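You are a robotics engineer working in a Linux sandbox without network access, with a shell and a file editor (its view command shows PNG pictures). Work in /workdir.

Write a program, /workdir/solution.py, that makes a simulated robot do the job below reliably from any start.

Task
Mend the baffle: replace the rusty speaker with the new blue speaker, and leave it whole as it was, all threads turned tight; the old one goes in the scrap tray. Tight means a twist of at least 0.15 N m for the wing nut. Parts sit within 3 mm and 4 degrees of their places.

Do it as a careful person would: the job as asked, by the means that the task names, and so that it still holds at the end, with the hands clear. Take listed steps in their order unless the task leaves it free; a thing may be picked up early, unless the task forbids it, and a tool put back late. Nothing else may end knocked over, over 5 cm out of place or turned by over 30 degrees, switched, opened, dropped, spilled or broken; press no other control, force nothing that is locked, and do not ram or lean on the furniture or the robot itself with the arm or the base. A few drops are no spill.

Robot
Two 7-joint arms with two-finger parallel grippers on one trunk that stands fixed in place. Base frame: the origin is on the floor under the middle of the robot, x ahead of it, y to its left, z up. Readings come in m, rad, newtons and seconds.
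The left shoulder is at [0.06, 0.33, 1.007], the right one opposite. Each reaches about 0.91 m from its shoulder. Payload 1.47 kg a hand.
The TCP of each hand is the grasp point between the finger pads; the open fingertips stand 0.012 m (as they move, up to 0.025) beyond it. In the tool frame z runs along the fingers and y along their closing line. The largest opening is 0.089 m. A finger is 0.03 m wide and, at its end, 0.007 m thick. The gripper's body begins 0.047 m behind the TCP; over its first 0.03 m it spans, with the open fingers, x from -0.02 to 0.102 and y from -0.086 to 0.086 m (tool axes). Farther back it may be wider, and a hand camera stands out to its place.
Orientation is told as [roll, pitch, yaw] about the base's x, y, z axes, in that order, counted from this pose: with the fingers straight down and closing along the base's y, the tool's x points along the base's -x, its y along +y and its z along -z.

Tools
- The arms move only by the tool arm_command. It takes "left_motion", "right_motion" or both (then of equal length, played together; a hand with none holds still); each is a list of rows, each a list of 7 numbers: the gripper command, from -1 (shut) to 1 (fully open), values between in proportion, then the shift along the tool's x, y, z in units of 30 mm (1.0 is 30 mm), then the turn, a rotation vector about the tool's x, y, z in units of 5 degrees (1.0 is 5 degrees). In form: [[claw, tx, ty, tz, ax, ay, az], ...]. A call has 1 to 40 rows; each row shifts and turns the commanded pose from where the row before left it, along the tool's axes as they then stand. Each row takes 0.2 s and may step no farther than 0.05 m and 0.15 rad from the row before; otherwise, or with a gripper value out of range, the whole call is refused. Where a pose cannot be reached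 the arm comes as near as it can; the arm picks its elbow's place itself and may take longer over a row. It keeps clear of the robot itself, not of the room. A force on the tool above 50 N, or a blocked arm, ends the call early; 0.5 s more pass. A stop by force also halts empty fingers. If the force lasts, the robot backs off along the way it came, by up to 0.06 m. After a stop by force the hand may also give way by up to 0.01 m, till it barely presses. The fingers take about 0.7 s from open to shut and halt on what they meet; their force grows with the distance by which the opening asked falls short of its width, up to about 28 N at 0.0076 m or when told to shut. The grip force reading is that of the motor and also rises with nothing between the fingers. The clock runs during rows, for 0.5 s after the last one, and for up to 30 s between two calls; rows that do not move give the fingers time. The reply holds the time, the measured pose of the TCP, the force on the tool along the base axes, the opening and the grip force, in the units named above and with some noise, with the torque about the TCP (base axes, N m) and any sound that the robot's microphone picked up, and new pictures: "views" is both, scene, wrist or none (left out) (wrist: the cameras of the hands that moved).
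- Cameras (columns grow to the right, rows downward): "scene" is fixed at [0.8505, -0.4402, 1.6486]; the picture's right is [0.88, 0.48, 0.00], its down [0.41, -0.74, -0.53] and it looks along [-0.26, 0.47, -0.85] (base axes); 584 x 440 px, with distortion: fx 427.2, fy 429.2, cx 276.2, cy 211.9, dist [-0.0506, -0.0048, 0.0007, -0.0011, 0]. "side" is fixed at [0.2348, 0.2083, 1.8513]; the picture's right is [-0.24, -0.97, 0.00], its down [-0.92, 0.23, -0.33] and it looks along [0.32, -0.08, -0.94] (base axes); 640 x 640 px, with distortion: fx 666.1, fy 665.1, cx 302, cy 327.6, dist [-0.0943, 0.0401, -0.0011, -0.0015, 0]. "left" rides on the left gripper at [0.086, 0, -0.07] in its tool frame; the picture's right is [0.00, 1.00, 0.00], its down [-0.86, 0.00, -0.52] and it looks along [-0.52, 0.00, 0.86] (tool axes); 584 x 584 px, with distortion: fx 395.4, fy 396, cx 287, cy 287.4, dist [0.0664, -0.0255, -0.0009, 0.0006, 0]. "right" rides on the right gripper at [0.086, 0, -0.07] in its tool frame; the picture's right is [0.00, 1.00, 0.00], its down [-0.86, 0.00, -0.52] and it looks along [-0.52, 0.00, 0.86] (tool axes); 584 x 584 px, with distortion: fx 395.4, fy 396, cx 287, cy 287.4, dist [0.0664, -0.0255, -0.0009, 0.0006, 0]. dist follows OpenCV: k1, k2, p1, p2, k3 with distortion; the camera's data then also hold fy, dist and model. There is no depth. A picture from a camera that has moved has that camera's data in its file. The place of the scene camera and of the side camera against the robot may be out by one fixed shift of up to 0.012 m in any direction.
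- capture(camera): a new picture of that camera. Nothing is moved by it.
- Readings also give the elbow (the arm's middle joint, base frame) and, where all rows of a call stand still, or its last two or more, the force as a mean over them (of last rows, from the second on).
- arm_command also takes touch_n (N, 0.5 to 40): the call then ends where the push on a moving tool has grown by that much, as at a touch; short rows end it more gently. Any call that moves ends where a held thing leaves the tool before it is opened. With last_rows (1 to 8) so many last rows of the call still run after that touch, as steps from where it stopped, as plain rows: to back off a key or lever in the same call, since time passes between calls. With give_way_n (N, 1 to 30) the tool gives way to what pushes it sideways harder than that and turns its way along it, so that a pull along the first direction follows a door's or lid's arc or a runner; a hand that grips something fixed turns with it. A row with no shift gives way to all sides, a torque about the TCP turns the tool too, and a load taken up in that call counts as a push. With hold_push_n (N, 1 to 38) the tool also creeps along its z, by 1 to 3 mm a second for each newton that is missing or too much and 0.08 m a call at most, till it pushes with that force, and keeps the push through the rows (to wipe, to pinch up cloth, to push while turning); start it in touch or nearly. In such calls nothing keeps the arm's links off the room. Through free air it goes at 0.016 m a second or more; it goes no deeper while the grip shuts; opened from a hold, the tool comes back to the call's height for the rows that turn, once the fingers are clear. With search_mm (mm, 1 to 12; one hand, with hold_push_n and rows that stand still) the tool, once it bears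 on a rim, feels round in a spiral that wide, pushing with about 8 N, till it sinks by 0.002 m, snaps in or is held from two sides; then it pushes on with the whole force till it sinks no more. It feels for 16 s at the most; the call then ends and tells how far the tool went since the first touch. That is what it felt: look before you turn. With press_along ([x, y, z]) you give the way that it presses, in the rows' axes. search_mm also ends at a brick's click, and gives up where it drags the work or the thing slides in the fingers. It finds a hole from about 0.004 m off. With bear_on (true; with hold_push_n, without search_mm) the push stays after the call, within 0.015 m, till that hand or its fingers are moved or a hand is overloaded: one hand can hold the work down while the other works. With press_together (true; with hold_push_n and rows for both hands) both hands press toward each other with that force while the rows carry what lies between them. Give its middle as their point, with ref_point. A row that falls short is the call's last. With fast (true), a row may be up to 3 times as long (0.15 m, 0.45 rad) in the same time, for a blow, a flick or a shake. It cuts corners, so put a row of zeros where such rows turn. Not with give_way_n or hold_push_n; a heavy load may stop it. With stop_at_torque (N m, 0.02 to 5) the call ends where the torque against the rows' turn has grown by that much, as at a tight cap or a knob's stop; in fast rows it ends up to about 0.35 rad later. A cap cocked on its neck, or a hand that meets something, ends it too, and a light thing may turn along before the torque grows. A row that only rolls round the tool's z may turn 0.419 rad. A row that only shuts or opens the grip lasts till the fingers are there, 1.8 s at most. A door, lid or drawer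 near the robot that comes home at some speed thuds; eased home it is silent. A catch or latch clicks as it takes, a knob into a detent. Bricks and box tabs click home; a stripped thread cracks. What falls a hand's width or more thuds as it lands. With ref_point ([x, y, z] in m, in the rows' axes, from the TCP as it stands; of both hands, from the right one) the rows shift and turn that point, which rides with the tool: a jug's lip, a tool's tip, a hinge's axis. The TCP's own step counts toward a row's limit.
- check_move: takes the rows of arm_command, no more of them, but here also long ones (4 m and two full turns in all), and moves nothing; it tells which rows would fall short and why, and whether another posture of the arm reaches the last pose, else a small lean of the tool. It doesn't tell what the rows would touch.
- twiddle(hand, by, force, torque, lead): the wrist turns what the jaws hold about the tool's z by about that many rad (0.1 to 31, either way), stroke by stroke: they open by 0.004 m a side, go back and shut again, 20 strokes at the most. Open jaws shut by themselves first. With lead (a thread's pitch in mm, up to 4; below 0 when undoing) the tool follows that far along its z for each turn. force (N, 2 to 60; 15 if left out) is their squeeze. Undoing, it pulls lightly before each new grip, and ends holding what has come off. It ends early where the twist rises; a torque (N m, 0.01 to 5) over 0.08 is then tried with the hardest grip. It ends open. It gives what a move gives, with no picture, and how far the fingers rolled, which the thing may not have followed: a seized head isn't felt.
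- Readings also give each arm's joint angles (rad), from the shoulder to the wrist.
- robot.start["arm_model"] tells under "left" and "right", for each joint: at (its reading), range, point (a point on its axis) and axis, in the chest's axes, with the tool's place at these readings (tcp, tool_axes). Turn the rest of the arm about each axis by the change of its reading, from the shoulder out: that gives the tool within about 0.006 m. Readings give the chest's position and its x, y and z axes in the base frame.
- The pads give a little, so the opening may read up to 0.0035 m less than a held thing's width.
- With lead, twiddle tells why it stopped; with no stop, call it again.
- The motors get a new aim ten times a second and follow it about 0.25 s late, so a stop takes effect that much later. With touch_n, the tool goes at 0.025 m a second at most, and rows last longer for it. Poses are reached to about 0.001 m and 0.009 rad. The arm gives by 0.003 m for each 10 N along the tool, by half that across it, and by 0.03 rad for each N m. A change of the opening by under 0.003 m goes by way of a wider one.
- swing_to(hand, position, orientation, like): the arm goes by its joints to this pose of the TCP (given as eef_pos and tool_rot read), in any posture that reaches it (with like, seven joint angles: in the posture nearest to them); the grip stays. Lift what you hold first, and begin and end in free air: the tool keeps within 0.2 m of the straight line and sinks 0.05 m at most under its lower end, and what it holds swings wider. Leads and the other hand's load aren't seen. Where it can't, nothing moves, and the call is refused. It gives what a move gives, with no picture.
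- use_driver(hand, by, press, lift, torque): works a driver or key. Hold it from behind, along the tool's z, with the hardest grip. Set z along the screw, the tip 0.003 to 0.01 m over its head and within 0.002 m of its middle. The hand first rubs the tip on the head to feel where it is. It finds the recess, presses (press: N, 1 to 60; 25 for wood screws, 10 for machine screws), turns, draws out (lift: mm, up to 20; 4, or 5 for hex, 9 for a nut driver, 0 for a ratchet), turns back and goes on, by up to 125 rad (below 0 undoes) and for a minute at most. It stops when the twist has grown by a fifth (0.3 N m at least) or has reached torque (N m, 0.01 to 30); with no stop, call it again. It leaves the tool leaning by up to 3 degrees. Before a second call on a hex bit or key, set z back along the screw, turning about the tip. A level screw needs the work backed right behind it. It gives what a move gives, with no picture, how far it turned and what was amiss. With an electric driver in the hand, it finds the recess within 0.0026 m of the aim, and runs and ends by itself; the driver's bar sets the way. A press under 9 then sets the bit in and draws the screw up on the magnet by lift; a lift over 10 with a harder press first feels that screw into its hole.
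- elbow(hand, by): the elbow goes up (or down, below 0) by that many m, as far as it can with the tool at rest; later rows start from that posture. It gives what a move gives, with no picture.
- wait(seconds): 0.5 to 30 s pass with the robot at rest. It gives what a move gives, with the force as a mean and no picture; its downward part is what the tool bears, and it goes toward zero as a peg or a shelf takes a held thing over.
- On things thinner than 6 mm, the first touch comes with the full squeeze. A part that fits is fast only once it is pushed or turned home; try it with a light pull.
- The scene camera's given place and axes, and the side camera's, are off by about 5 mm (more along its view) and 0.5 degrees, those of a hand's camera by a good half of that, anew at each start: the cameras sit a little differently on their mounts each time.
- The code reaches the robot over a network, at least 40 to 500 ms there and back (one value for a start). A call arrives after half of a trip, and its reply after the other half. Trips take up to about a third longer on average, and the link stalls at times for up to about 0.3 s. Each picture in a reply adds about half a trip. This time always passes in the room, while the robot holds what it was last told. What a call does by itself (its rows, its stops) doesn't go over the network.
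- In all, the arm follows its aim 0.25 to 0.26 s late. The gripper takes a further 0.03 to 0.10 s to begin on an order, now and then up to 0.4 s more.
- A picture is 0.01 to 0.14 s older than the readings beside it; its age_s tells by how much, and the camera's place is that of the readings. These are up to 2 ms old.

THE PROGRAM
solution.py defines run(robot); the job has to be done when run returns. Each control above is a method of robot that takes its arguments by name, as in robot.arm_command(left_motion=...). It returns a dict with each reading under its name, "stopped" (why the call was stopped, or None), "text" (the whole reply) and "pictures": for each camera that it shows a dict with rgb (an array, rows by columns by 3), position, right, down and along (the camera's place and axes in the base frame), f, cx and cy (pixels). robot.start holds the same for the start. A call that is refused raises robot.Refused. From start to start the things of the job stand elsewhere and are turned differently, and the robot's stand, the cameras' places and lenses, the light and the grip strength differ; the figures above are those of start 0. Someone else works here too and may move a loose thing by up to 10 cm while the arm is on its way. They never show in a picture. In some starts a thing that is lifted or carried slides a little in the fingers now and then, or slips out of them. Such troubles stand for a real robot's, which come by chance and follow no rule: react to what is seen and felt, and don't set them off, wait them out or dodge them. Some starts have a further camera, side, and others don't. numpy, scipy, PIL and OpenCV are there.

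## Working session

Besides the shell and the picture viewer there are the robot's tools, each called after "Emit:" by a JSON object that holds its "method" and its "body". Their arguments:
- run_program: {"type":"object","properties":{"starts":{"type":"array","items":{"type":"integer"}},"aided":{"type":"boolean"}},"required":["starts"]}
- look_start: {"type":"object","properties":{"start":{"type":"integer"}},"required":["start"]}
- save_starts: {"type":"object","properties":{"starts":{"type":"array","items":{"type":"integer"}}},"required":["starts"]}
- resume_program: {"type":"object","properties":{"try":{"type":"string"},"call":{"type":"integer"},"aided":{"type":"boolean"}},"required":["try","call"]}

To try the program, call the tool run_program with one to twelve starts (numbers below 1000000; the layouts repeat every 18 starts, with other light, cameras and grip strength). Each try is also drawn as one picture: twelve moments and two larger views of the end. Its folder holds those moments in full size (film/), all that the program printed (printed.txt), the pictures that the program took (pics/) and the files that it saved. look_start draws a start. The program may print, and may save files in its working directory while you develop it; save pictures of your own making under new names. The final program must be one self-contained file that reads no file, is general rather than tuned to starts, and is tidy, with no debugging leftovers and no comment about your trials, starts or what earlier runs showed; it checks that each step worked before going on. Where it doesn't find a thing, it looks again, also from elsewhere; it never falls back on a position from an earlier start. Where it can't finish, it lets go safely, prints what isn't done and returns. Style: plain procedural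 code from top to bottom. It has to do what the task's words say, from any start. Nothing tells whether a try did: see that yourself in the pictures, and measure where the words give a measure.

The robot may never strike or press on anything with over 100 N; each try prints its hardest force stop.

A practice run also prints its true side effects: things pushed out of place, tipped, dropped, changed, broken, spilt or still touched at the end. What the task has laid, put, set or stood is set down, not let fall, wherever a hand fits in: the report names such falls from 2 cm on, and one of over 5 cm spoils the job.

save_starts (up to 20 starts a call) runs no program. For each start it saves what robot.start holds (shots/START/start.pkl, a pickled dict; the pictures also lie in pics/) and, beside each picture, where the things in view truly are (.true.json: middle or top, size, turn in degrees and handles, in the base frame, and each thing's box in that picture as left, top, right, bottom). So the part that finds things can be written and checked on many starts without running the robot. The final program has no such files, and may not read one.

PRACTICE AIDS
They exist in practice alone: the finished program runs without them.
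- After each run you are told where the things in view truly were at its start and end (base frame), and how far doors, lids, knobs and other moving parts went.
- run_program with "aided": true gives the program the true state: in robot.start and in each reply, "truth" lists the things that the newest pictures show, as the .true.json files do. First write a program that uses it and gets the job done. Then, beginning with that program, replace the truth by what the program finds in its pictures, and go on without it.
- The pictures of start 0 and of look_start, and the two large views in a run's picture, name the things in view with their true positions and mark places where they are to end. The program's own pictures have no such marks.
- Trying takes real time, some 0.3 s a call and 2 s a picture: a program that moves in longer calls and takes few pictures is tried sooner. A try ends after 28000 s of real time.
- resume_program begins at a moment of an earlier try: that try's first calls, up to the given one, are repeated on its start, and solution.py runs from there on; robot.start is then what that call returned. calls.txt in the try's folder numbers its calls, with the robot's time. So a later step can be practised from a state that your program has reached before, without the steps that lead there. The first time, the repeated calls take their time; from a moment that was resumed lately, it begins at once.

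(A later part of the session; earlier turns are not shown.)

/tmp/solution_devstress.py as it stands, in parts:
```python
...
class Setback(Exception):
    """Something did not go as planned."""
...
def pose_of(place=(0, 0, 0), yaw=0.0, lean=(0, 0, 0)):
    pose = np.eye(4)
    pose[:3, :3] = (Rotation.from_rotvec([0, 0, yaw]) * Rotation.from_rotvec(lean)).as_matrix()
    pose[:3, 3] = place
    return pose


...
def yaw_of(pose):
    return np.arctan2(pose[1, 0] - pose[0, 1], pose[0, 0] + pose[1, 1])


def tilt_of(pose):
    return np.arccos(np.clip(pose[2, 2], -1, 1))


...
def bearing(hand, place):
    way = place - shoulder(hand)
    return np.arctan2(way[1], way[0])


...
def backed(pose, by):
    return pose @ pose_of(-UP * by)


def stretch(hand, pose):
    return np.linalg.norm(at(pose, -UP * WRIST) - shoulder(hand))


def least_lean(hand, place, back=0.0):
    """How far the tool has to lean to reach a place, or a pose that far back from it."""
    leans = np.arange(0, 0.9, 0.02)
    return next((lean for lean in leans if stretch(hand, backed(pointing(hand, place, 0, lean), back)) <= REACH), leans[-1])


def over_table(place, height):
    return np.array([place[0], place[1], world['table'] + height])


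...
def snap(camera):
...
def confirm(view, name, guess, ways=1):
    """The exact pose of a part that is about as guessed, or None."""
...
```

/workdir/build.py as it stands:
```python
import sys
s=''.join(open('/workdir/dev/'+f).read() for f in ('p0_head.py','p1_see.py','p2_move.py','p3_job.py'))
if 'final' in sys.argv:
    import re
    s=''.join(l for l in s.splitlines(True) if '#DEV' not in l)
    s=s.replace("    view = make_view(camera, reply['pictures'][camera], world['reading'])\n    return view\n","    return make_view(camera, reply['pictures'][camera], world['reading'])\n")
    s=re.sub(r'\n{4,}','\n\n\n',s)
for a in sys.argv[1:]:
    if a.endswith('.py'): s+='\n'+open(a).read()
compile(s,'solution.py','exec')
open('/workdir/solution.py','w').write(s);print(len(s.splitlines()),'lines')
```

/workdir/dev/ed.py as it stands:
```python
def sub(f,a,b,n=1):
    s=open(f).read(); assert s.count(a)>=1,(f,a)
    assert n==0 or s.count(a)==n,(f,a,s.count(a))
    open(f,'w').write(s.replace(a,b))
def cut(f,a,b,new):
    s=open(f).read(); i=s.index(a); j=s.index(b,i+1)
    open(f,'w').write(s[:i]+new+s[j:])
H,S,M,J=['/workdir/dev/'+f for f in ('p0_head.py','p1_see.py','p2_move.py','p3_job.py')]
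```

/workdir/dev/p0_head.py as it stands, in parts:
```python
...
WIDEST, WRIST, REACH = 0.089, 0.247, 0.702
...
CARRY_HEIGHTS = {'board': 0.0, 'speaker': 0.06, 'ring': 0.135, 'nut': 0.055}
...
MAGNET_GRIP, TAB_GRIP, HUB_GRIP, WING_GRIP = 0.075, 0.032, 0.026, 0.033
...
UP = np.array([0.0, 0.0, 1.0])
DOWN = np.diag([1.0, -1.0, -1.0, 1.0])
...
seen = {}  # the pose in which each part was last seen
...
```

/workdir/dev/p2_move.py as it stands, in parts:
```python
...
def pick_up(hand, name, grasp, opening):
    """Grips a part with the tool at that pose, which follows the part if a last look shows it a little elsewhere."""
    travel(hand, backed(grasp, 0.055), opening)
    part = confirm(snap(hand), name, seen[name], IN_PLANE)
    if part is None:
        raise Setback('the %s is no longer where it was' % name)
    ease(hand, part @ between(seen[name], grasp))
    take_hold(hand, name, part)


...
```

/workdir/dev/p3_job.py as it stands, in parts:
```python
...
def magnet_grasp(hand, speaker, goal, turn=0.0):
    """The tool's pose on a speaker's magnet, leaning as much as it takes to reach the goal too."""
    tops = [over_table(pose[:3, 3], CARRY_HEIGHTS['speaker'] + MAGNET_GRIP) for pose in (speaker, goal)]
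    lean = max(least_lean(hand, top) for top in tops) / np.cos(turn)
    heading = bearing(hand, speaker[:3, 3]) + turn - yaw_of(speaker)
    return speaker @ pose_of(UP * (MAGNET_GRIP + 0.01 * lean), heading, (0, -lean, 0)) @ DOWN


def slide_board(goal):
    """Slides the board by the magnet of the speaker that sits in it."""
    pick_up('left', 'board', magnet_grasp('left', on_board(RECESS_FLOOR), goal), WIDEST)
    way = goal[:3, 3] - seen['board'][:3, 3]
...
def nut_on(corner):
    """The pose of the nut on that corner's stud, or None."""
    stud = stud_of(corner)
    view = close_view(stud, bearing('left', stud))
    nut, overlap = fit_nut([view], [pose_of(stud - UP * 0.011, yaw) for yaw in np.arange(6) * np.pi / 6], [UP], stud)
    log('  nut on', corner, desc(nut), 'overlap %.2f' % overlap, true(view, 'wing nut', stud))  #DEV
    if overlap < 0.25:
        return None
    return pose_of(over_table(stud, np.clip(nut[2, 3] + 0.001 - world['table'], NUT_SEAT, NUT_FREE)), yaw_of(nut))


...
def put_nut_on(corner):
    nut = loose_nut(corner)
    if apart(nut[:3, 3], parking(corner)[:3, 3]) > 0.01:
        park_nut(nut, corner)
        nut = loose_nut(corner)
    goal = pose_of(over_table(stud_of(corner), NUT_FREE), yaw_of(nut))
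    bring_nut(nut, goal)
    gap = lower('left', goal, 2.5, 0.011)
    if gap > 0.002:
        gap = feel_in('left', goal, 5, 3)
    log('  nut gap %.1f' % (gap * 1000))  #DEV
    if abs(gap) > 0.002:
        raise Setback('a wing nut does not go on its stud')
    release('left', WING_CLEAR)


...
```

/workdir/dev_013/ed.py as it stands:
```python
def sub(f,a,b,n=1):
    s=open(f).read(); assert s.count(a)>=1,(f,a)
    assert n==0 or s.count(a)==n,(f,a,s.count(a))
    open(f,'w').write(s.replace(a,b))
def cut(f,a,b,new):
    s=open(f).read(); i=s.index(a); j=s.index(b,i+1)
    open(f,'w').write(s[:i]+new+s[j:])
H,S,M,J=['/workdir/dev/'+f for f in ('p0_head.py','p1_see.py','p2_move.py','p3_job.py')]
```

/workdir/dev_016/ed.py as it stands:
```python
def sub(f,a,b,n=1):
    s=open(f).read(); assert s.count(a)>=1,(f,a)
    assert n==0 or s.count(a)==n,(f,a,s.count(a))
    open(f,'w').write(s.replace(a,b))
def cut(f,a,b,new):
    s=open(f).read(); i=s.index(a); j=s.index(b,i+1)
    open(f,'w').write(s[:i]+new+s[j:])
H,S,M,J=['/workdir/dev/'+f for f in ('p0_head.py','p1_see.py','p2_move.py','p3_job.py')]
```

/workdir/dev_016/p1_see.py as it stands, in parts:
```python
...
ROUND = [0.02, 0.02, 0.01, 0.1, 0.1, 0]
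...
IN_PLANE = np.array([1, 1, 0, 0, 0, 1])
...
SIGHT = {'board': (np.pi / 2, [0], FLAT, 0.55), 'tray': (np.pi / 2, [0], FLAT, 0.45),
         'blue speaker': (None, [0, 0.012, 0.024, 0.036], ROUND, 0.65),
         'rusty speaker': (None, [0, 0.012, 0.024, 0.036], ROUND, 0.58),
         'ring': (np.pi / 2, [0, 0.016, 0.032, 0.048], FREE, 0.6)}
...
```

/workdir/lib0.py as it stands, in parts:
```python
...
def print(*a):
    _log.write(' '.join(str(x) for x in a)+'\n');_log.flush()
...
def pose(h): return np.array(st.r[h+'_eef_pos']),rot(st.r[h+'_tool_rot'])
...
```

```bash
cd /workdir/runs; awk '$1>=834 && $1<=846' 017_start66/log.txt | cut -c1-330; echo; awk '$1>=1408 && $1<=1436' 017_start70/log.txt | cut -c1-260; echo; awk '$1>=978 && $1<=988' 017_start71/log.txt | cut -c1-330
```

```text
  834   fit rusty speaker (625.9 -38.8 794.6 y17.3 t8.5) agree 0.11 from (622.4 -36.7 804.6 y17.3 t1.1) [#368 true 645 -71 foot 733 y-57.0 t20]
  834   fit rusty speaker (619.8 -46.7 749.0 y17.2 t14.5) agree 0.28 from (622.4 -36.7 804.6 y17.3 t1.1) [#368 true 645 -71 foot 733 y-57.0 t20]
  834   fit rusty speaker (644.4 -79.0 756.8 y0.0 t4.0) agree 0.36 from (646.4 -84.7 751.8 y0.0 t0.0) [#368 true 645 -71 foot 733 y-57.0 t20]
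  834   fit rusty speaker (640.8 -58.1 767.5 y0.0 t19.8) agree 0.99 from (646.4 -84.7 751.8 y0.0 t0.0) [#368 true 645 -71 foot 733 y-57.0 t20]
  836     . 369 l 5 (636.4 -58.0 976.1 y-33.6 t3.3) miss [-15.7  41.1  85.3] F [0.0, 1.0, -0.4] T [0.02, 0.02, 0.01] op 88.6 gf 0 j7 0.03 left hand out of reach, approached as far as the arm can: row 2 (row 2: the arm is stretched; short by 0.031 m
  838     . 370 l 9 (633.4 -58.9 966.4 y-33.6 t4.0) miss [-18.7  40.2  75.6] F [0.5, 0.7, 0.2] T [0.01, -0.01, -0.02] op 88.6 gf 0 j7 0.02 left hand out of reach, approached as far as the arm can: row 5 (row 5: the arm is stretched; short by 0.006 m
  839   fit rusty speaker (640.9 -58.1 767.5 y0.0 t19.8) agree 1.00 from (640.8 -58.1 767.5 y0.0 t19.8) [#372 true 645 -71 foot 733 y-57.0 t20]
  842     . 373 l 17 (635.0 -59.8 940.8 y-33.5 t4.8) miss [-13.5  22.6 102.3] F [-0.2, -0.7, -0.3] T [0.02, -0.02, 0.01] op 88.6 gf 0 j7 0.02 left hand out of reach, approached as far as the arm can: row 6 (row 6: the arm is stretched; short by 0.005 m
  844     . 374 l 1 (634.9 -59.8 941.2 y-33.5 t4.8) miss [-8.9 14.7 66.9] F [-0.3, 0.0, -0.6] T [0.02, 0.0, 0.01] op 0.0 gf 23 j7 0.02
  844 SETBACK the rusty speaker is not in the fingers
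  845     . 375 l 1 (634.9 -59.8 941.2 y-33.5 t4.8) miss [-5.8  9.6 43.5] F [0.1, 0.5, -0.2] T [-0.01, 0.03, 0.01] op 18.0 gf 0 j7 0.02
  845 ===== shove ('rusty speaker', <function run.<locals>.<lambda> at 0x7f651997aca0>)

 1408   nut at (714.7 118.9 769.9 y97.6 t0.0) overlap 0.93 [#774 true 715 118 foot 770 y98.0 t0]
 1409     . 775 l 2 (714.5 119.3 830.0 y-82.4 t0.1) miss [-0.2  0.4  0.1] F [0.5, -0.1, -1.2] T [0.0, 0.01, 0.0] op 36.5 gf 0 j7 -0.94
 1410     . 776 l 1 (714.5 119.3 830.0 y-82.4 t0.1) miss [-0.1  0.3  0. ] F [-0.3, 0.0, -0.5] T [0.0, 0.0, -0.01] op 22.5 gf 0 j7 -0.94
 1414     . 777 l 13 (714.6 119.6 796.1 y-82.4 t0.1) miss [-0.1  0.7  0.2] F [-0.3, 0.7, 0.2] T [0.02, -0.01, 0.02] op 22.5 gf 0 j7 -0.93
 1415     . 778 l 1 (714.6 119.6 796.0 y-82.4 t0.1) miss [-0.1  0.5  0. ] F [-0.4, 0.0, -0.1] T [0.03, 0.03, -0.01] op 11.6 gf 28 j7 -0.93
 1418     . 779 l 14 (715.3 119.0 821.6 y-82.4 t0.2) miss [ 0.7 -0.3  0.6] F [0.4, 0.1, -0.5] T [0.0, 0.01, -0.02] op 11.6 gf 28 j7 -0.94
 1420     . 780 l 4 (683.0 93.5 820.8 y-82.4 t0.1) miss [-0.5 -0.1 -0.2] F [-0.3, 0.1, 1.0] T [-0.04, 0.02, 0.02] op 11.6 gf 28 j7 -0.86
 1421     . 781 l 2 (683.2 93.5 816.4 y-82.4 t0.1) miss [-0.3 -0.1 -0.6] F [-0.1, 1.1, 0.2] T [0.01, -0.01, 0.0] op 11.6 gf 28 j7 -0.86
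 1423     . 782 l 16 (683.3 93.4 811.4 y-82.4 t0.1) miss [-0.1 -0.2 11.6] F [-0.7, -0.4, 0.4] T [0.01, 0.02, 0.01] op 11.6 gf 28 j7 -0.86 stopped in row 7 (left hand): the force on the tool changed by as much as was asked; the commanded pose now li
 1426     . 783 l 3 (683.0 94.0 803.5 y-82.4 t0.3) miss [-0.3  0.6 -7.9] F [-0.4, -0.4, -0.1] T [0.01, -0.01, 0.02] op 11.6 gf 28 j7 -0.86 the left tool went since the first touch: [-0.0005, 0.0006, -0.0075] stopped in row 3 (left hand): it sank and bears agai
 1426   nut gap -2.5
 1426 SETBACK a wing nut does not go on its stud
 1428     . 784 l 5 (683.1 93.8 820.3 y-82.4 t0.3) miss [ 0.1 -0.2 -0.7] F [-0.3, 1.2, -1.2] T [0.0, 0.02, 0.02] op 11.6 gf 27 j7 -0.87
 1429     . 785 l 4 (714.7 119.4 821.5 y-82.4 t0.2) miss [ 0.1 -0.2  0.7] F [1.1, -0.1, 0.2] T [0.03, 0.03, -0.01] op 11.6 gf 28 j7 -0.94
 1432     . 786 l 11 (714.4 119.4 795.2 y-82.4 t0.2) miss [-0.2 -0.2  3.2] F [-0.6, -0.1, 0.4] T [-0.01, -0.02, -0.01] op 11.6 gf 28 j7 -0.94 stopped in row 11 (left hand): the force on the tool changed by as much as was asked; the commanded pose now l
 1433     . 787 l 1 (713.6 119.5 795.1 y-82.5 t0.2) miss [-0.8  0.1 -0.1] F [-1.3, -0.5, 0.0] T [-0.05, 0.05, -0.01] op 29.0 gf 0 j7 -0.94
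 1435     . 788 l 6 (714.1 120.2 884.9 y-82.4 t0.2) miss [-0.   0.8  0. ] F [0.2, 0.2, 0.5] T [0.01, -0.03, 0.01] op 29.0 gf 0 j7 -0.97
 1435 ===== <lambda> ()

  978   fit rusty speaker (592.7 -89.2 763.4 y-4.4 t16.8) agree 0.99 from (592.8 -89.2 763.4 y-4.4 t16.8) [#441 true 594 -101 foot 738 y-82.0 t17]
  983     . 442 l 16 (601.3 -109.2 874.5 y-38.1 t8.3) miss [ 6.6  1.5 39.3] F [-0.7, 0.1, -0.3] T [0.02, -0.02, 0.0] op 88.9 gf 0 j7 0.04
  984     . 443 l 1 (601.3 -109.2 874.5 y-38.1 t8.3) miss [ 4.3  1.  25.5] F [-0.1, 0.3, -0.5] T [0.0, 0.03, -0.01] op 0.0 gf 23 j7 0.04
  984 SETBACK the rusty speaker is not in the fingers
  986     . 444 l 1 (601.3 -109.2 874.5 y-38.1 t8.3) miss [ 2.8  0.6 16.6] F [0.1, -0.5, -0.8] T [0.02, 0.02, 0.03] op 17.8 gf 0 j7 0.04
  988     . 445 l 3 (601.3 -109.2 874.5 y-38.1 t8.3) miss [  1.8   0.4 -10.4] F [0.6, 0.4, -0.1] T [0.03, -0.02, -0.04] op 17.8 gf 0 j7 0.04 left hand out of reach, approached as far as the arm can: row 1 (row 1: the arm is stretched; short by 0.012 m
  988 ===== shove ('rusty speaker', <function run.<locals>.<lambda> at 0x7f6aefcdbec0>)
```

```bash
cd /workdir/dev; python rv.py ../runs/017_start55 463 466 2>&1 | tail -3; cat rv.py | head -40
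```

```text
import pickle,sys,os
exec(''.join(open('/workdir/dev/'+f).read() for f in ('p0_head.py','p1_see.py','p2_move.py','p3_job.py')))
np.set_printoptions(suppress=True,linewidth=200)
def log(*w): print(*w)
def rv(run,n):
    cam,pic,r,truth,m,s,a,j,l,w=pickle.load(open('/workdir/runs/%s/v%04d.pkl'%(run,n),'rb'))
    for d,e in ((mount,m),(seen,s),(aim,a),(jaws,j),(load,l),(world,w)): d.clear();d.update(e)
    world['reading']=r
    v=make_view(cam,dict(pic,rgb=cv2.imdecode(pic['rgb'],1)),r);v['truth']=truth;v['number']=n
    return v
def draw(v,name=None,pose=None):
    im=v['rgb'].copy()
    im[v['free']==0]=im[v['free']==0]//2+np.array([60,0,0],np.uint8)
    for kind,e in EDGES.get(name,[]):
        P,uv,n,_=trace(v,kind,e,pose,3)
        for a,b in zip(project(v,at(pose,P)),uv):
            cv2.circle(im,tuple(int(c) for c in b.round()),1,(0,255,0) if np.linalg.norm(a-b)<1 else (255,0,255),-1)
    cv2.putText(im,str(v['number']),(3,16),0,0.6,(255,255,0),2)
    return im
def sheet(ims,cols=3,scale=1):
    ims=[cv2.resize(i,(int(584*scale),int(584*scale)),interpolation=cv2.INTER_AREA) for i in ims]
    ims+=[0*ims[0]]*(-len(ims)%cols)
    cv2.imwrite('/tmp/m.png',np.vstack([np.hstack(ims[k:k+cols]) for k in range(0,len(ims),cols)])[...,::-1])
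if __name__=='__main__':
    sheet([draw(rv(sys.argv[1],int(n))) for n in sys.argv[2:]],3 if len(sys.argv)<9 else 4,1 if len(sys.argv)<9 else 0.72)
```

```bash
cd /workdir; cat > /tmp/e1.py <<'EOF'
exec(open('/workdir/dev/ed.py').read())
sub(S, """'blue speaker': (None, [0, 0.012, 0.024, 0.036], ROUND, 0.65),
         'rusty speaker': (None, [0, 0.012, 0.024, 0.036], ROUND, 0.58),""",
"""'blue speaker': (None, [0, 0.012, 0.024, 0.034], ROUND, 0.65),
         'rusty speaker': (None, [0, 0.012, 0.024, 0.034], ROUND, 0.58),""")
sub(M, """    part = confirm(snap(hand), name, seen[name], IN_PLANE)
    if part is None:
        raise""", """    view = snap(hand)
    part = confirm(view, name, seen[name], IN_PLANE)
    if part is None:
        part = confirm(view, name, seen[name])
    if part is None:
        raise""")
sub(J, """    if overlap < 0.25:
        return None""", """    if overlap < 0.25 or nut[2, 3] > stud[2] + 0.003:
        return None""")
sub(J, """    if abs(gap) > 0.002:
        raise Setback('a wing""", """    if not -0.0035 < gap < 0.002:
        raise Setback('a wing""")
sub(J, """    tops = [over_table(pose[:3, 3], CARRY_HEIGHTS['speaker'] + MAGNET_GRIP) for pose in (speaker, goal)]
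    lean = max(least_lean(hand, top) for top in tops) / np.cos(turn)
    heading = bearing(hand, speaker[:3, 3]) + turn - yaw_of(speaker)
    return speaker @ pose_of(UP * (MAGNET_GRIP + 0.01 * lean), heading, (0, -lean, 0)) @ DOWN
""", """    tops = [over_table(pose[:3, 3], CARRY_HEIGHTS['speaker'] + MAGNET_GRIP) for pose in (speaker, goal)]
    least = max(least_lean(hand, top) for top in tops) / np.cos(turn)
    heading = bearing(hand, speaker[:3, 3]) + turn - yaw_of(speaker)
    for lean in least + np.arange(0, 0.5, 0.02):
        grasp = speaker @ pose_of(UP * (MAGNET_GRIP + 0.01 * lean), heading, (0, -lean, 0)) @ DOWN
        if tilt_of(speaker) < 0.05 or stretch(hand, backed(grasp, 0.055)) <= REACH:
            break
    return grasp
""")
EOF
python /tmp/e1.py; ls dev/x_*.py; ls runs | cut -c1-3 | uniq -c; grep -l "nut" dev/x_*.py
```

```text
dev/x_lane.py
dev/x_stress.py
dev/x_torque.py
      1 002
      1 003
      5 004
      3 005
      4 006
      4 007
      4 009
     12 010
      3 011
     12 012
     12 013
     12 014
     12 015
     12 016
     12 017
dev/x_lane.py
dev/x_stress.py
dev/x_torque.py
```

```bash
cd /workdir/runs; grep -h "Setback" 0{08,09,10,11,12,13,14,15,16}_*/printed.txt 2>/dev/null | sort | uniq -c | sort -rn; grep -l "wing nut is not in the fingers" */printed.txt
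```

```text
     33 Setback: something is in the way of the left hand
     33 Setback: a wing nut is nowhere to be seen
     29 Setback: a wing nut does not go on its stud
     28 Setback: the ring is not in the fingers
     25 Setback: the wing nut is not in the fingers
     20 Setback: the blue speaker is nowhere to be seen
     17 Setback: the ring does not go on its studs
     12 Setback: the rusty speaker is not in the fingers
     12 Setback: the blue speaker is not in the fingers
     10 Setback: the blue speaker is no longer where it was
      7 Setback: the ring does not reach the table
      6 Setback: the blue speaker does not go into the recess
      4 Setback: the wing nut is stuck
      2 Setback: the rusty speaker met something on its way
      2 Setback: the ring is no longer where it was
      1 Setback: the ring has shifted in the fingers
      1 Setback: row 1 steps farther than a row can; nothing moved
013_start18/printed.txt
013_start20/printed.txt
013_start22/printed.txt
013_start23/printed.txt
013_start25/printed.txt
013_start27/printed.txt
013_start28/printed.txt
013_start29/printed.txt
013_start30/printed.txt
013_start31/printed.txt
013_start32/printed.txt
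013_start33/printed.txt
```

```bash
cd /workdir; cat dev/x_stress.py; cd runs; for d in 013_*; do echo "== $d: $(tail -1 $d/printed.txt)"; grep -h Setback $d/printed.txt | sort | uniq -c | sort -rn | head -4; done; grep -v "^ *[0-9]*     \." 013_start18/log.txt | grep -A8 "DROPPED wing" | cut -c1-200 | head -60
```

```text
plain_play, plain_park = play, park_nut

def play(hand, waypoints, **options):
    drop = world.get('drop')
    if drop and hand in load and load[hand]['name'] == drop['name'] and waypoints[0][0] == 0:
        last = aim[hand]
        for k, (o, p) in enumerate(waypoints):
            drop['left'] -= np.linalg.norm(p[:3, 3] - last[:3, 3]); last = p
            if drop['left'] < 0:
                wide = world['reading'][hand + '_opening'] + 0.012
                world['drop'] = None
                rows = waypoints[:k] + [(wide, p) for _, p in waypoints[k:k + 3]]
                plain_play(hand, rows + rows[-1:], **options)
                log('DROPPED', drop['name'], desc(p @ load[hand]['hold']))
                plain_play(hand, [(0, aim[hand])])
                return 'dropped'
    return plain_play(hand, waypoints, **options)

def park_nut(nut, corner):
    if world.get('stray') == corner:
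        world['stray'] = None
        rng = world['rng']
        while True:
            o = PARKING * corner + rng.uniform(-0.1, 0.1, 2)
            m = max(abs(o)); d = np.linalg.norm(o - PARKING * corner)
            others = min(np.linalg.norm(o - np.multiply(c, k)) for c in CORNERS for k in (PARKING, STUD_SPACING))
            if 0.03 < d < 0.1 and others > 0.025 and (m < 0.115 and np.linalg.norm(o) > 0.103 or m > 0.16):
                goal = on_board(WOOD_TOP if m < 0.13 else 0, o, corner[1] * np.pi / 2 + rng.uniform(-0.7, 0.7))
                if abs(goal[0, 3] - seen['board'][0, 3]) < 0.11 and min(apart(goal[:3, 3], seen[n][:3, 3]) - r for n, r in (('tray', 0.17), ('blue speaker', 0.11))) > 0:
                    break
        log('STRAY', desc(goal))
        bring_nut(nut, goal); lower('left', goal, 2); release('left', NARROW)
        return
    plain_park(nut, corner)

def run(robot):
    world.update(robot=robot, reading=robot.start, table=0.74)
    world['fixed cameras'] = [name for name in robot.start['pictures'] if name not in SIDES]
    world['bad places'] = []
    rng = world['rng'] = np.random.default_rng(int(robot.start['pictures']['scene']['rgb'].sum()))
    for hand in SIDES:
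        aim[hand], jaws[hand] = tool(hand), WIDEST
    for step in (survey, board_in_reach, calibrate):
        finish(step, ())
    a, b = rng.permutation(4)[:2]
    world['stray'] = CORNERS[a]
    for k, corner in enumerate(CORNERS):
        if k == b:
            world['drop'] = {'name': 'wing nut', 'left': rng.uniform(0.016, 0.075)}
        print('RESULT nut', corner, 'stray' if k == a else 'drop' if k == b else '', finish(remove_nut, (corner,)))
        world['drop'] = None
    for step, name, far in ((remove_ring, 'ring', 0.62), (scrap_old_speaker, 'rusty speaker', 0.4), (fit_new_speaker, 'blue speaker', 0.38), (fit_ring, 'ring', 0.66)):
        world['drop'] = {'name': name, 'left': rng.uniform(0.02, far)}
        ok = finish(step, ())
        print('RESULT', step.__name__, 'dropped' if world['drop'] is None else 'no drop', ok)
        if not ok:
            break
    for hand in SIDES:
        back_off(hand)
        move(hand, rest_pose(hand), 0.04, WIDEST)
== 013_start18: RESULT fit_ring dropped True
      2 Setback: the ring is not in the fingers
      1 Setback: the wing nut is not in the fingers
      1 Setback: the rusty speaker is not in the fingers
      1 Setback: the blue speaker is not in the fingers
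== 013_start20: RESULT fit_ring dropped True
      2 Setback: the ring is not in the fingers
      1 Setback: the wing nut is not in the fingers
      1 Setback: the rusty speaker is not in the fingers
      1 Setback: the blue speaker is not in the fingers
== 013_start22: RESULT fit_new_speaker dropped False
      7 Setback: the wing nut is not in the fingers
      6 Setback: the blue speaker does not go into the recess
      1 Setback: the rusty speaker is not in the fingers
      1 Setback: the ring is not in the fingers
== 013_start23: RESULT fit_ring dropped False
      7 Setback: a wing nut is nowhere to be seen
      5 Setback: the ring does not go on its studs
      5 Setback: something is in the way of the left hand
      2 Setback: the wing nut is not in the fingers
== 013_start25: RESULT fit_ring dropped True
     13 Setback: a wing nut is nowhere to be seen
      2 Setback: the ring is not in the fingers
      2 Setback: something is in the way of the left hand
      1 Setback: the wing nut is not in the fingers
== 013_start27: RESULT fit_ring dropped True
      7 Setback: something is in the way of the left hand
      6 Setback: a wing nut is nowhere to be seen
      2 Setback: the ring is not in the fingers
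      1 Setback: the wing nut is not in the fingers
== 013_start28: RESULT fit_ring dropped True
      7 Setback: something is in the way of the left hand
      2 Setback: the ring is not in the fingers
      1 Setback: the wing nut is not in the fingers
      1 Setback: the rusty speaker is not in the fingers
== 013_start29: RESULT fit_ring dropped False
      7 Setback: the wing nut is not in the fingers
      7 Setback: a wing nut is nowhere to be seen
      6 Setback: the ring does not go on its studs
      2 Setback: the ring is not in the fingers
== 013_start30: RESULT fit_ring dropped True
      2 Setback: the ring is not in the fingers
      1 Setback: the wing nut is not in the fingers
      1 Setback: the rusty speaker is not in the fingers
      1 Setback: the blue speaker is not in the fingers
== 013_start31: RESULT fit_ring dropped True
      2 Setback: the ring is not in the fingers
      1 Setback: the wing nut is not in the fingers
      1 Setback: the rusty speaker is not in the fingers
      1 Setback: the blue speaker is not in the fingers
== 013_start32: RESULT fit_ring dropped True
      4 Setback: the ring is not in the fingers
      1 Setback: the wing nut is not in the fingers
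      1 Setback: the rusty speaker met something on its way
      1 Setback: the blue speaker is not in the fingers
== 013_start33: RESULT fit_ring dropped True
      7 Setback: something is in the way of the left hand
      2 Setback: the ring is not in the fingers
      1 Setback: the wing nut is not in the fingers
      1 Setback: the rusty speaker is not in the fingers
  197 DROPPED wing nut (552.0 106.1 794.9 y-102.9 t0.0)
  198 SETBACK the wing nut is not in the fingers
  201 ===== remove_nut ((-1, -1),)
  205   fit board (620.9 196.9 739.9 y-12.9 t0.0) agree 1.00 from (621.0 197.0 739.9 y-12.9 t0.0) [#95 true 621 197 foot 740 y-103.0 t0]
  205 working place (620.9 196.9 739.9 y-12.9 t0.0)
  212   nut on (-1, -1) (537.9 144.8 777.9 y0.0 t0.0) overlap 0.00 [#99]
  221   nut at (548.7 116.0 769.9 y74.9 t0.0) overlap 0.84 [#104 true 549 116 foot 770 y74.0 t0]
  244 ===== remove_nut ((-1, -1),)
  249   fit board (620.9 197.1 739.9 y-12.9 t0.0) agree 0.99 from (620.9 196.9 739.9 y-12.9 t0.0) [#119 true 621 197 foot 740 y-103.0 t0]
```

```bash
cd /workdir/runs; for d in 013_*; do echo "== $d"; grep -h "RESULT nut" $d/printed.txt | tr '\n' ';'; echo; grep -v "^ *[0-9]*     \." $d/log.txt | grep -A9 "DROPPED wing" | grep "DROPPED\|nut at\|nut on" | head -4 | cut -c1-230; done
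```

```text
== 013_start18
RESULT nut (-1, -1) drop True;RESULT nut (1, 1)  True;RESULT nut (-1, 1) stray True;RESULT nut (1, -1)  True;
  197 DROPPED wing nut (552.0 106.1 794.9 y-102.9 t0.0)
  212   nut on (-1, -1) (537.9 144.8 777.9 y0.0 t0.0) overlap 0.00 [#99]
  221   nut at (548.7 116.0 769.9 y74.9 t0.0) overlap 0.84 [#104 true 549 116 foot 770 y74.0 t0]
== 013_start20
RESULT nut (-1, -1) drop True;RESULT nut (1, 1)  True;RESULT nut (-1, 1)  True;RESULT nut (1, -1) stray True;
  231 DROPPED wing nut (602.1 118.0 795.2 y-92.2 t0.0)
  246   nut on (-1, -1) (583.4 142.5 778.1 y0.0 t0.0) overlap 0.00 [#113]
  256   nut at (604.7 112.6 770.1 y-83.7 t0.0) overlap 0.86 [#118 true 605 113 foot 770 y95.0 t0]
== 013_start22
RESULT nut (-1, -1)  True;RESULT nut (1, 1) drop False;RESULT nut (-1, 1)  True;RESULT nut (1, -1) stray True;
  342 DROPPED wing nut (644.5 215.8 784.6 y96.1 t0.0)
  361   nut on (1, 1) (671.2 183.4 799.7 y167.2 t0.0) overlap 0.32 [#170 true 647 196 foot 767 y53.0 t90]
== 013_start23
RESULT nut (-1, -1) stray False;RESULT nut (1, 1)  True;RESULT nut (-1, 1)  True;RESULT nut (1, -1) drop False;
  957 DROPPED wing nut (616.0 -66.8 788.0 y-86.8 t0.1)
  974   nut on (1, -1) (637.3 -30.4 777.6 y64.4 t0.0) overlap 0.09 [#524 true 625 -42 foot 764 y53.0 t51]
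  982   nut at (626.4 -37.8 770.0 y81.2 t0.0) overlap 0.59 [#529 true 625 -42 foot 764 y53.0 t51]
  993   nut at (624.7 -38.5 770.0 y96.7 t0.0) overlap 0.59 [#537 true 625 -42 foot 764 y53.0 t51]
== 013_start25
RESULT nut (-1, -1) stray False;RESULT nut (1, 1)  True;RESULT nut (-1, 1) drop False;RESULT nut (1, -1)  True;
  962 DROPPED wing nut (504.6 248.9 794.8 y74.8 t0.0)
  976   nut on (-1, 1) (494.0 240.3 777.9 y0.0 t0.0) overlap 0.00 [#489 true 512 244 foot 766 y-57.0 t90]
  985   nut at (509.1 240.8 769.9 y171.9 t0.0) overlap 0.52 [#494 true 512 244 foot 766 y-57.0 t90]
  999   nut at (509.9 244.5 769.9 y148.1 t0.0) overlap 0.50 [#502 true 512 244 foot 766 y-57.0 t90]
== 013_start27
RESULT nut (-1, -1)  True;RESULT nut (1, 1) drop False;RESULT nut (-1, 1) stray False;RESULT nut (1, -1)  True;
  300 DROPPED wing nut (682.0 244.8 794.6 y84.6 t0.0)
  312   nut on (1, 1) (696.3 221.0 792.9 y67.4 t0.0) overlap 0.17 [#152 true 677 239 foot 767 y33.0 t90]
  321   nut at (678.3 236.3 769.9 y159.0 t0.0) overlap 0.47 [#157 true 677 239 foot 767 y33.0 t90]
  332   nut at (677.3 235.1 769.9 y-30.2 t0.0) overlap 0.53 [#165 true 677 239 foot 767 y33.0 t90]
== 013_start28
RESULT nut (-1, -1) stray False;RESULT nut (1, 1)  True;RESULT nut (-1, 1)  True;RESULT nut (1, -1) drop True;
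  794 DROPPED wing nut (548.3 34.7 794.9 y-95.9 t0.0)
  807   nut on (1, -1) (574.1 67.0 777.9 y0.0 t0.0) overlap 0.00 [#409]
  815   nut at (553.5 42.0 769.9 y85.9 t0.0) overlap 0.82 [#414 true 554 43 foot 770 y86.0 t0]
== 013_start29
RESULT nut (-1, -1)  True;RESULT nut (1, 1)  True;RESULT nut (-1, 1) drop False;RESULT nut (1, -1) stray False;
  535 DROPPED wing nut (525.5 159.4 794.7 y87.4 t0.0)
  552   nut on (-1, 1) (511.3 131.8 764.0 y55.8 t0.0) overlap 0.02 [#219 true 521 152 foot 770 y91.0 t0]
  563   nut at (521.7 151.9 769.7 y89.0 t0.0) overlap 0.80 [#224 true 521 152 foot 770 y91.0 t0]
== 013_start30
RESULT nut (-1, -1) stray True;RESULT nut (1, 1) drop True;RESULT nut (-1, 1)  True;RESULT nut (1, -1)  True;
  430 DROPPED wing nut (623.5 170.6 795.0 y78.2 t0.1)
  445   nut on (1, 1) (630.0 165.4 779.3 y50.6 t0.0) overlap 0.77 [#201 true 630 166 foot 780 y52.0 t0]
  505   nut at (598.1 191.9 769.8 y-68.8 t0.0) overlap 0.76 [#228 true 598 193 foot 770 y111.0 t0]
== 013_start31
RESULT nut (-1, -1)  True;RESULT nut (1, 1) drop True;RESULT nut (-1, 1) stray True;RESULT nut (1, -1)  True;
  307 DROPPED wing nut (570.2 223.8 784.8 y91.7 t0.0)
  324   nut on (1, 1) (593.6 189.6 779.2 y75.3 t0.0) overlap 0.80 [#156 true 594 190 foot 780 y75.0 t0]
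  381   nut at (570.8 223.5 769.9 y93.1 t0.0) overlap 0.87 [#183 true 570 224 foot 770 y92.0 t0]
== 013_start32
RESULT nut (-1, -1)  True;RESULT nut (1, 1)  True;RESULT nut (-1, 1) drop True;RESULT nut (1, -1) stray True;
  475 DROPPED wing nut (514.9 316.3 794.8 y83.8 t0.0)
  491   nut on (-1, 1) (506.7 305.4 779.9 y80.4 t0.0) overlap 0.77 [#205 true 506 306 foot 780 y-98.0 t0]
  552   nut at (533.2 336.9 770.0 y85.8 t0.0) overlap 0.85 [#232 true 533 338 foot 770 y-94.0 t0]
== 013_start33
RESULT nut (-1, -1) stray False;RESULT nut (1, 1) drop True;RESULT nut (-1, 1)  True;RESULT nut (1, -1)  True;
  630 DROPPED wing nut (720.7 226.2 794.8 y72.2 t0.0)
  644   nut on (1, 1) (731.4 186.6 777.8 y0.0 t0.0) overlap 0.00 [#337]
  653   nut at (721.5 217.9 769.8 y81.2 t0.0) overlap 0.88 [#342 true 721 217 foot 770 y-99.0 t0]
```

```bash
cd /workdir; python build.py dev/x_lane.py && python -c "import ast;ast.parse(open('solution.py').read());print('ok')"
```

```text
1434 lines
ok
```

Emit:
{"method": "run_program", "body": {"starts": [55,66,70,71,58,62], "aided": true}}

```text
start 55: the program ran to its end; ended at 1697 s after 851 calls; force stops 0; side effects: none; picture: runs/018_start55/film.png
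truly, at the start (base frame, m): baffle board middle [0.694, 0.059, 0.764], turned -92.0 degrees; blue speaker middle [0.637, 0.339, 0.78], turned -88.0 degrees; clamp ring middle [0.694, 0.059, 0.783], turned -92.0 degrees; wing nut middle [0.761, -0.013, 0.782], turned -92.0 degrees; wing nut middle [0.766, 0.125, 0.782], turned -92.0 degrees; wing nut middle [0.628, 0.131, 0.782], turned -92.0 degrees; wing nut middle [0.622, -0.008, 0.782], turned -92.0 degrees; rusty speaker middle [0.694, 0.059, 0.804], turned -92.0 degrees; scrap top [0.659, -0.285, 0.744], turned -91.0 degrees; scrap tray middle [0.659, -0.285, 0.755], turned -91.0 degrees
truly, at the end (base frame, m): baffle board middle [0.58, 0.061, 0.764], turned -90.0 degrees; blue speaker middle [0.581, 0.06, 0.805], turned -91.0 degrees; clamp ring middle [0.58, 0.061, 0.783], turned -91.0 degrees; wing nut middle [0.649, -0.009, 0.787], turned 92.0 degrees; wing nut middle [0.65, 0.129, 0.787], turned 91.0 degrees; wing nut middle [0.512, 0.13, 0.787], turned 92.0 degrees; wing nut middle [0.51, -0.008, 0.787], turned 90.0 degrees; rusty speaker middle [0.661, -0.284, 0.784], turned -106.0 degrees
RESULT nut (-1, -1) True
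RESULT nut (1, 1) True
RESULT nut (-1, 1) True
RESULT nut (1, -1) True
NUTS parked 4 []
Setback: the ring is not in the fingers
RESULT ring True
NUTS ring out 0.147 4 []
NUTS rusty 0.095 True 4 []
NUTS rusty 0.101 True 4 []
NUTS rusty 0.123 True 4 []
NUTS blue 0.187 True 4 []
NUTS blue 0.082 True 4 []
NUTS blue 0.154 True 4 []
Setback: the ring is not in the fingers
Setback: the ring is nowhere to be seen
Setback: row 1 steps farther than a row can; nothing moved
Setback: row 1 steps farther than a row can; nothing moved
Setback: row 1 steps farther than a row can; nothing moved
Setback: row 1 steps farther than a row can; nothing moved
RESULT ring back False
NUTS ring in 0.022 4 []
RESULT put on (-1, -1) True
RESULT put on (1, 1) True
RESULT put on (-1, 1) True
RESULT put on (1, -1) True

start 66: the program ran to its end; ended at 1967 s after 1021 calls; force stops 0; side effects: none; picture: runs/018_start66/film.png
truly, at the start (base frame, m): baffle board middle [0.643, 0.056, 0.764], turned -75.0 degrees; blue speaker middle [0.69, 0.359, 0.78], turned -169.0 degrees; clamp ring middle [0.643, 0.056, 0.783], turned -75.0 degrees; wing nut middle [0.728, 0.007, 0.782], turned -75.0 degrees; wing nut middle [0.692, 0.141, 0.782], turned -75.0 degrees; wing nut middle [0.558, 0.105, 0.782], turned -75.0 degrees; wing nut middle [0.594, -0.029, 0.782], turned -75.0 degrees; rusty speaker middle [0.643, 0.056, 0.804], turned -75.0 degrees; scrap top [0.636, -0.276, 0.744], turned -71.0 degrees; scrap tray middle [0.636, -0.276, 0.755], turned -71.0 degrees
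truly, at the end (base frame, m): baffle board middle [0.581, 0.087, 0.764], turned -73.0 degrees; blue speaker middle [0.581, 0.088, 0.805], turned -72.0 degrees; clamp ring middle [0.581, 0.087, 0.783], turned -72.0 degrees; wing nut middle [0.668, 0.042, 0.787], turned 109.0 degrees; wing nut middle [0.626, 0.174, 0.787], turned 110.0 degrees; wing nut middle [0.494, 0.133, 0.787], turned 109.0 degrees; wing nut middle [0.536, 0.001, 0.787], turned 108.0 degrees; rusty speaker middle [0.636, -0.276, 0.784], turned -68.0 degrees; scrap top [0.636, -0.276, 0.744], turned -71.0 degrees; scrap tray middle [0.636, -0.276, 0.755], turned -71.0 degrees
RESULT nut (-1, -1) True
RESULT nut (1, 1) True
RESULT nut (-1, 1) True
RESULT nut (1, -1) True
NUTS parked 4 []
Setback: the ring is not in the fingers
RESULT ring True
NUTS ring out 0.010 4 []
Setback: the rusty speaker is nowhere to be seen
Setback: the rusty speaker is nowhere to be seen
Setback: the rusty speaker is nowhere to be seen
Setback: the rusty speaker is nowhere to be seen
Setback: the rusty speaker is nowhere to be seen
NUTS rusty 0.120 True 4 []
NUTS rusty 0.128 True 4 []
NUTS rusty 0.053 True 4 []
NUTS blue 0.035 True 4 []
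NUTS blue 0.180 True 4 []
NUTS blue 0.108 True 4 []
Setback: the ring is not in the fingers
RESULT ring back True
NUTS ring in 0.054 4 []
RESULT put on (-1, -1) True
RESULT put on (1, 1) True
RESULT put on (-1, 1) True
RESULT put on (1, -1) True

start 70: the program ran to its end; ended at 1480 s after 798 calls; force stops 0; side effects: none; picture: runs/018_start70/film.png
truly, at the start (base frame, m): baffle board middle [0.693, 0.122, 0.764], turned -84.0 degrees; blue speaker middle [0.623, 0.446, 0.78], turned 7.0 degrees; clamp ring middle [0.693, 0.122, 0.783], turned -84.0 degrees; wing nut middle [0.769, 0.06, 0.782], turned -84.0 degrees; wing nut middle [0.755, 0.198, 0.782], turned -84.0 degrees; wing nut middle [0.617, 0.184, 0.782], turned -84.0 degrees; wing nut middle [0.631, 0.046, 0.782], turned -84.0 degrees; rusty speaker middle [0.693, 0.122, 0.804], turned -84.0 degrees; scrap top [0.632, -0.179, 0.744], turned -87.0 degrees; scrap tray middle [0.632, -0.179, 0.755], turned -87.0 degrees
truly, at the end (base frame, m): baffle board middle [0.604, 0.15, 0.764], turned -82.0 degrees; blue speaker middle [0.603, 0.151, 0.805], turned -82.0 degrees; clamp ring middle [0.603, 0.151, 0.783], turned -82.0 degrees; wing nut middle [0.682, 0.092, 0.787], turned 106.0 degrees; wing nut middle [0.662, 0.229, 0.787], turned 100.0 degrees; wing nut middle [0.525, 0.209, 0.787], turned 99.0 degrees; wing nut middle [0.545, 0.072, 0.787], turned 97.0 degrees; rusty speaker middle [0.632, -0.183, 0.784], turned -91.0 degrees; scrap top [0.632, -0.183, 0.744], turned -87.0 degrees
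RESULT nut (-1, -1) True
RESULT nut (1, 1) True
RESULT nut (-1, 1) True
RESULT nut (1, -1) True
NUTS parked 4 []
Setback: the ring is not in the fingers
RESULT ring True
NUTS ring out 0.170 4 []
NUTS rusty 0.168 True 4 []
NUTS rusty 0.094 True 4 []
NUTS rusty 0.132 True 4 []
NUTS blue 0.010 True 4 []
NUTS blue 0.180 True 4 []
NUTS blue 0.103 True 4 []
Setback: the ring is not in the fingers
RESULT ring back True
NUTS ring in 0.062 4 []
RESULT put on (-1, -1) True
RESULT put on (1, 1) True
RESULT put on (-1, 1) True
RESULT put on (1, -1) True

start 71: the program ran to its end; ended at 1668 s after 794 calls; force stops 0; side effects: none; picture: runs/018_start71/film.png
truly, at the start (base frame, m): baffle board middle [0.669, 0.058, 0.764], turned -83.0 degrees; blue speaker middle [0.704, 0.372, 0.78], turned 84.0 degrees; clamp ring middle [0.669, 0.058, 0.783], turned -83.0 degrees; wing nut middle [0.747, -0.001, 0.782], turned -83.0 degrees; wing nut middle [0.729, 0.136, 0.782], turned -83.0 degrees; wing nut middle [0.592, 0.118, 0.782], turned -83.0 degrees; wing nut middle [0.61, -0.019, 0.782], turned -83.0 degrees; rusty speaker middle [0.669, 0.058, 0.804], turned -83.0 degrees; scrap top [0.721, -0.297, 0.744], turned -91.0 degrees; scrap tray middle [0.721, -0.297, 0.755], turned -91.0 degrees
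truly, at the end (base frame, m): baffle board middle [0.574, 0.081, 0.764], turned -85.0 degrees; blue speaker middle [0.574, 0.081, 0.805], turned -85.0 degrees; clamp ring middle [0.575, 0.082, 0.783], turned -84.0 degrees; wing nut middle [0.65, 0.019, 0.787], turned 98.0 degrees; wing nut middle [0.637, 0.157, 0.787], turned 98.0 degrees; wing nut middle [0.499, 0.143, 0.787], turned 103.0 degrees; wing nut middle [0.512, 0.005, 0.787], turned 98.0 degrees; rusty speaker middle [0.721, -0.297, 0.784], turned -96.0 degrees; scrap top [0.721, -0.297, 0.744], turned -91.0 degrees
RESULT nut (-1, -1) True
RESULT nut (1, 1) True
RESULT nut (-1, 1) True
RESULT nut (1, -1) True
NUTS parked 4 []
Setback: the ring is not in the fingers
RESULT ring True
NUTS ring out 0.131 4 []
NUTS rusty 0.169 True 4 []
NUTS rusty 0.165 True 4 []
NUTS rusty 0.076 True 4 []
NUTS blue 0.177 True 4 []
NUTS blue 0.128 True 4 []
NUTS blue 0.110 True 4 []
Setback: the ring is not in the fingers
RESULT ring back True
NUTS ring in 0.112 4 []
RESULT put on (-1, -1) True
RESULT put on (1, 1) True
RESULT put on (-1, 1) True
RESULT put on (1, -1) True

start 58: the program ran to its end; ended at 1537 s after 838 calls; force stops 0; side effects: none; picture: runs/018_start58/film.png
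truly, at the start (base frame, m): baffle board middle [0.638, 0.09, 0.764], turned -82.0 degrees; blue speaker middle [0.679, 0.391, 0.78], turned -85.0 degrees; clamp ring middle [0.638, 0.09, 0.783], turned -82.0 degrees; wing nut middle [0.716, 0.03, 0.782], turned -82.0 degrees; wing nut middle [0.698, 0.167, 0.782], turned -82.0 degrees; wing nut middle [0.561, 0.149, 0.782], turned -82.0 degrees; wing nut middle [0.579, 0.012, 0.782], turned -82.0 degrees; rusty speaker middle [0.638, 0.09, 0.804], turned -82.0 degrees; scrap top [0.625, -0.247, 0.744], turned -83.0 degrees; scrap tray middle [0.625, -0.247, 0.755], turned -83.0 degrees
truly, at the end (base frame, m): baffle board middle [0.585, 0.113, 0.764], turned -84.0 degrees; blue speaker middle [0.584, 0.112, 0.805], turned -85.0 degrees; clamp ring middle [0.585, 0.112, 0.783], turned -84.0 degrees; wing nut middle [0.661, 0.051, 0.787], turned 103.0 degrees; wing nut middle [0.646, 0.189, 0.787], turned 101.0 degrees; wing nut middle [0.509, 0.174, 0.787], turned 97.0 degrees; wing nut middle [0.523, 0.036, 0.787], turned 98.0 degrees; rusty speaker middle [0.624, -0.247, 0.784], turned -90.0 degrees; scrap top [0.625, -0.247, 0.744], turned -83.0 degrees
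RESULT nut (-1, -1) True
RESULT nut (1, 1) True
RESULT nut (-1, 1) True
RESULT nut (1, -1) True
NUTS parked 4 []
Setback: the ring is not in the fingers
Setback: the ring is not in the fingers
RESULT ring True
NUTS ring out 0.128 4 []
NUTS rusty 0.111 True 4 []
NUTS rusty 0.200 True 4 []
NUTS rusty 0.082 True 4 []
NUTS blue 0.119 True 4 []
NUTS blue 0.160 True 4 []
NUTS blue 0.155 True 4 []
Setback: the ring is not in the fingers
Setback: the ring is not in the fingers
RESULT ring back True
NUTS ring in 0.040 4 []
RESULT put on (-1, -1) True
RESULT put on (1, 1) True
RESULT put on (-1, 1) True
RESULT put on (1, -1) True

start 62: the program ran to its end; ended at 1411 s after 781 calls; force stops 0; side effects: none; picture: runs/018_start62/film.png
truly, at the start (base frame, m): baffle board middle [0.685, 0.272, 0.764], turned -105.0 degrees; blue speaker middle [0.676, 0.601, 0.78], turned -82.0 degrees; clamp ring middle [0.685, 0.272, 0.783], turned -105.0 degrees; wing nut middle [0.734, 0.187, 0.782], turned -105.0 degrees; wing nut middle [0.769, 0.321, 0.782], turned -105.0 degrees; wing nut middle [0.635, 0.357, 0.782], turned -105.0 degrees; wing nut middle [0.6, 0.223, 0.782], turned -105.0 degrees; rusty speaker middle [0.685, 0.272, 0.804], turned -105.0 degrees; scrap top [0.688, -0.127, 0.744], turned -88.0 degrees; scrap tray middle [0.688, -0.127, 0.755], turned -88.0 degrees
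truly, at the end (base frame, m): baffle board middle [0.632, 0.276, 0.764], turned -104.0 degrees; blue speaker middle [0.632, 0.277, 0.805], turned -105.0 degrees; clamp ring middle [0.632, 0.277, 0.783], turned -104.0 degrees; wing nut middle [0.682, 0.192, 0.787], turned -103.0 degrees; wing nut middle [0.716, 0.326, 0.787], turned -103.0 degrees; wing nut middle [0.582, 0.361, 0.787], turned -103.0 degrees; wing nut middle [0.548, 0.226, 0.787], turned -104.0 degrees; rusty speaker middle [0.689, -0.126, 0.784], turned -108.0 degrees; scrap top [0.688, -0.127, 0.744], turned -88.0 degrees
RESULT nut (-1, -1) True
RESULT nut (1, 1) True
RESULT nut (-1, 1) True
RESULT nut (1, -1) True
NUTS parked 4 []
Setback: the ring is not in the fingers
RESULT ring True
NUTS ring out 0.079 4 []
NUTS rusty 0.164 True 4 []
NUTS rusty 0.196 True 4 []
NUTS rusty 0.093 True 4 []
NUTS blue 0.018 True 4 []
NUTS blue 0.087 True 4 []
NUTS blue 0.075 True 4 []
Setback: the ring is not in the fingers
RESULT ring back True
NUTS ring in 0.194 4 []
RESULT put on (-1, -1) True
RESULT put on (1, 1) True
RESULT put on (-1, 1) True
RESULT put on (1, -1) True
```

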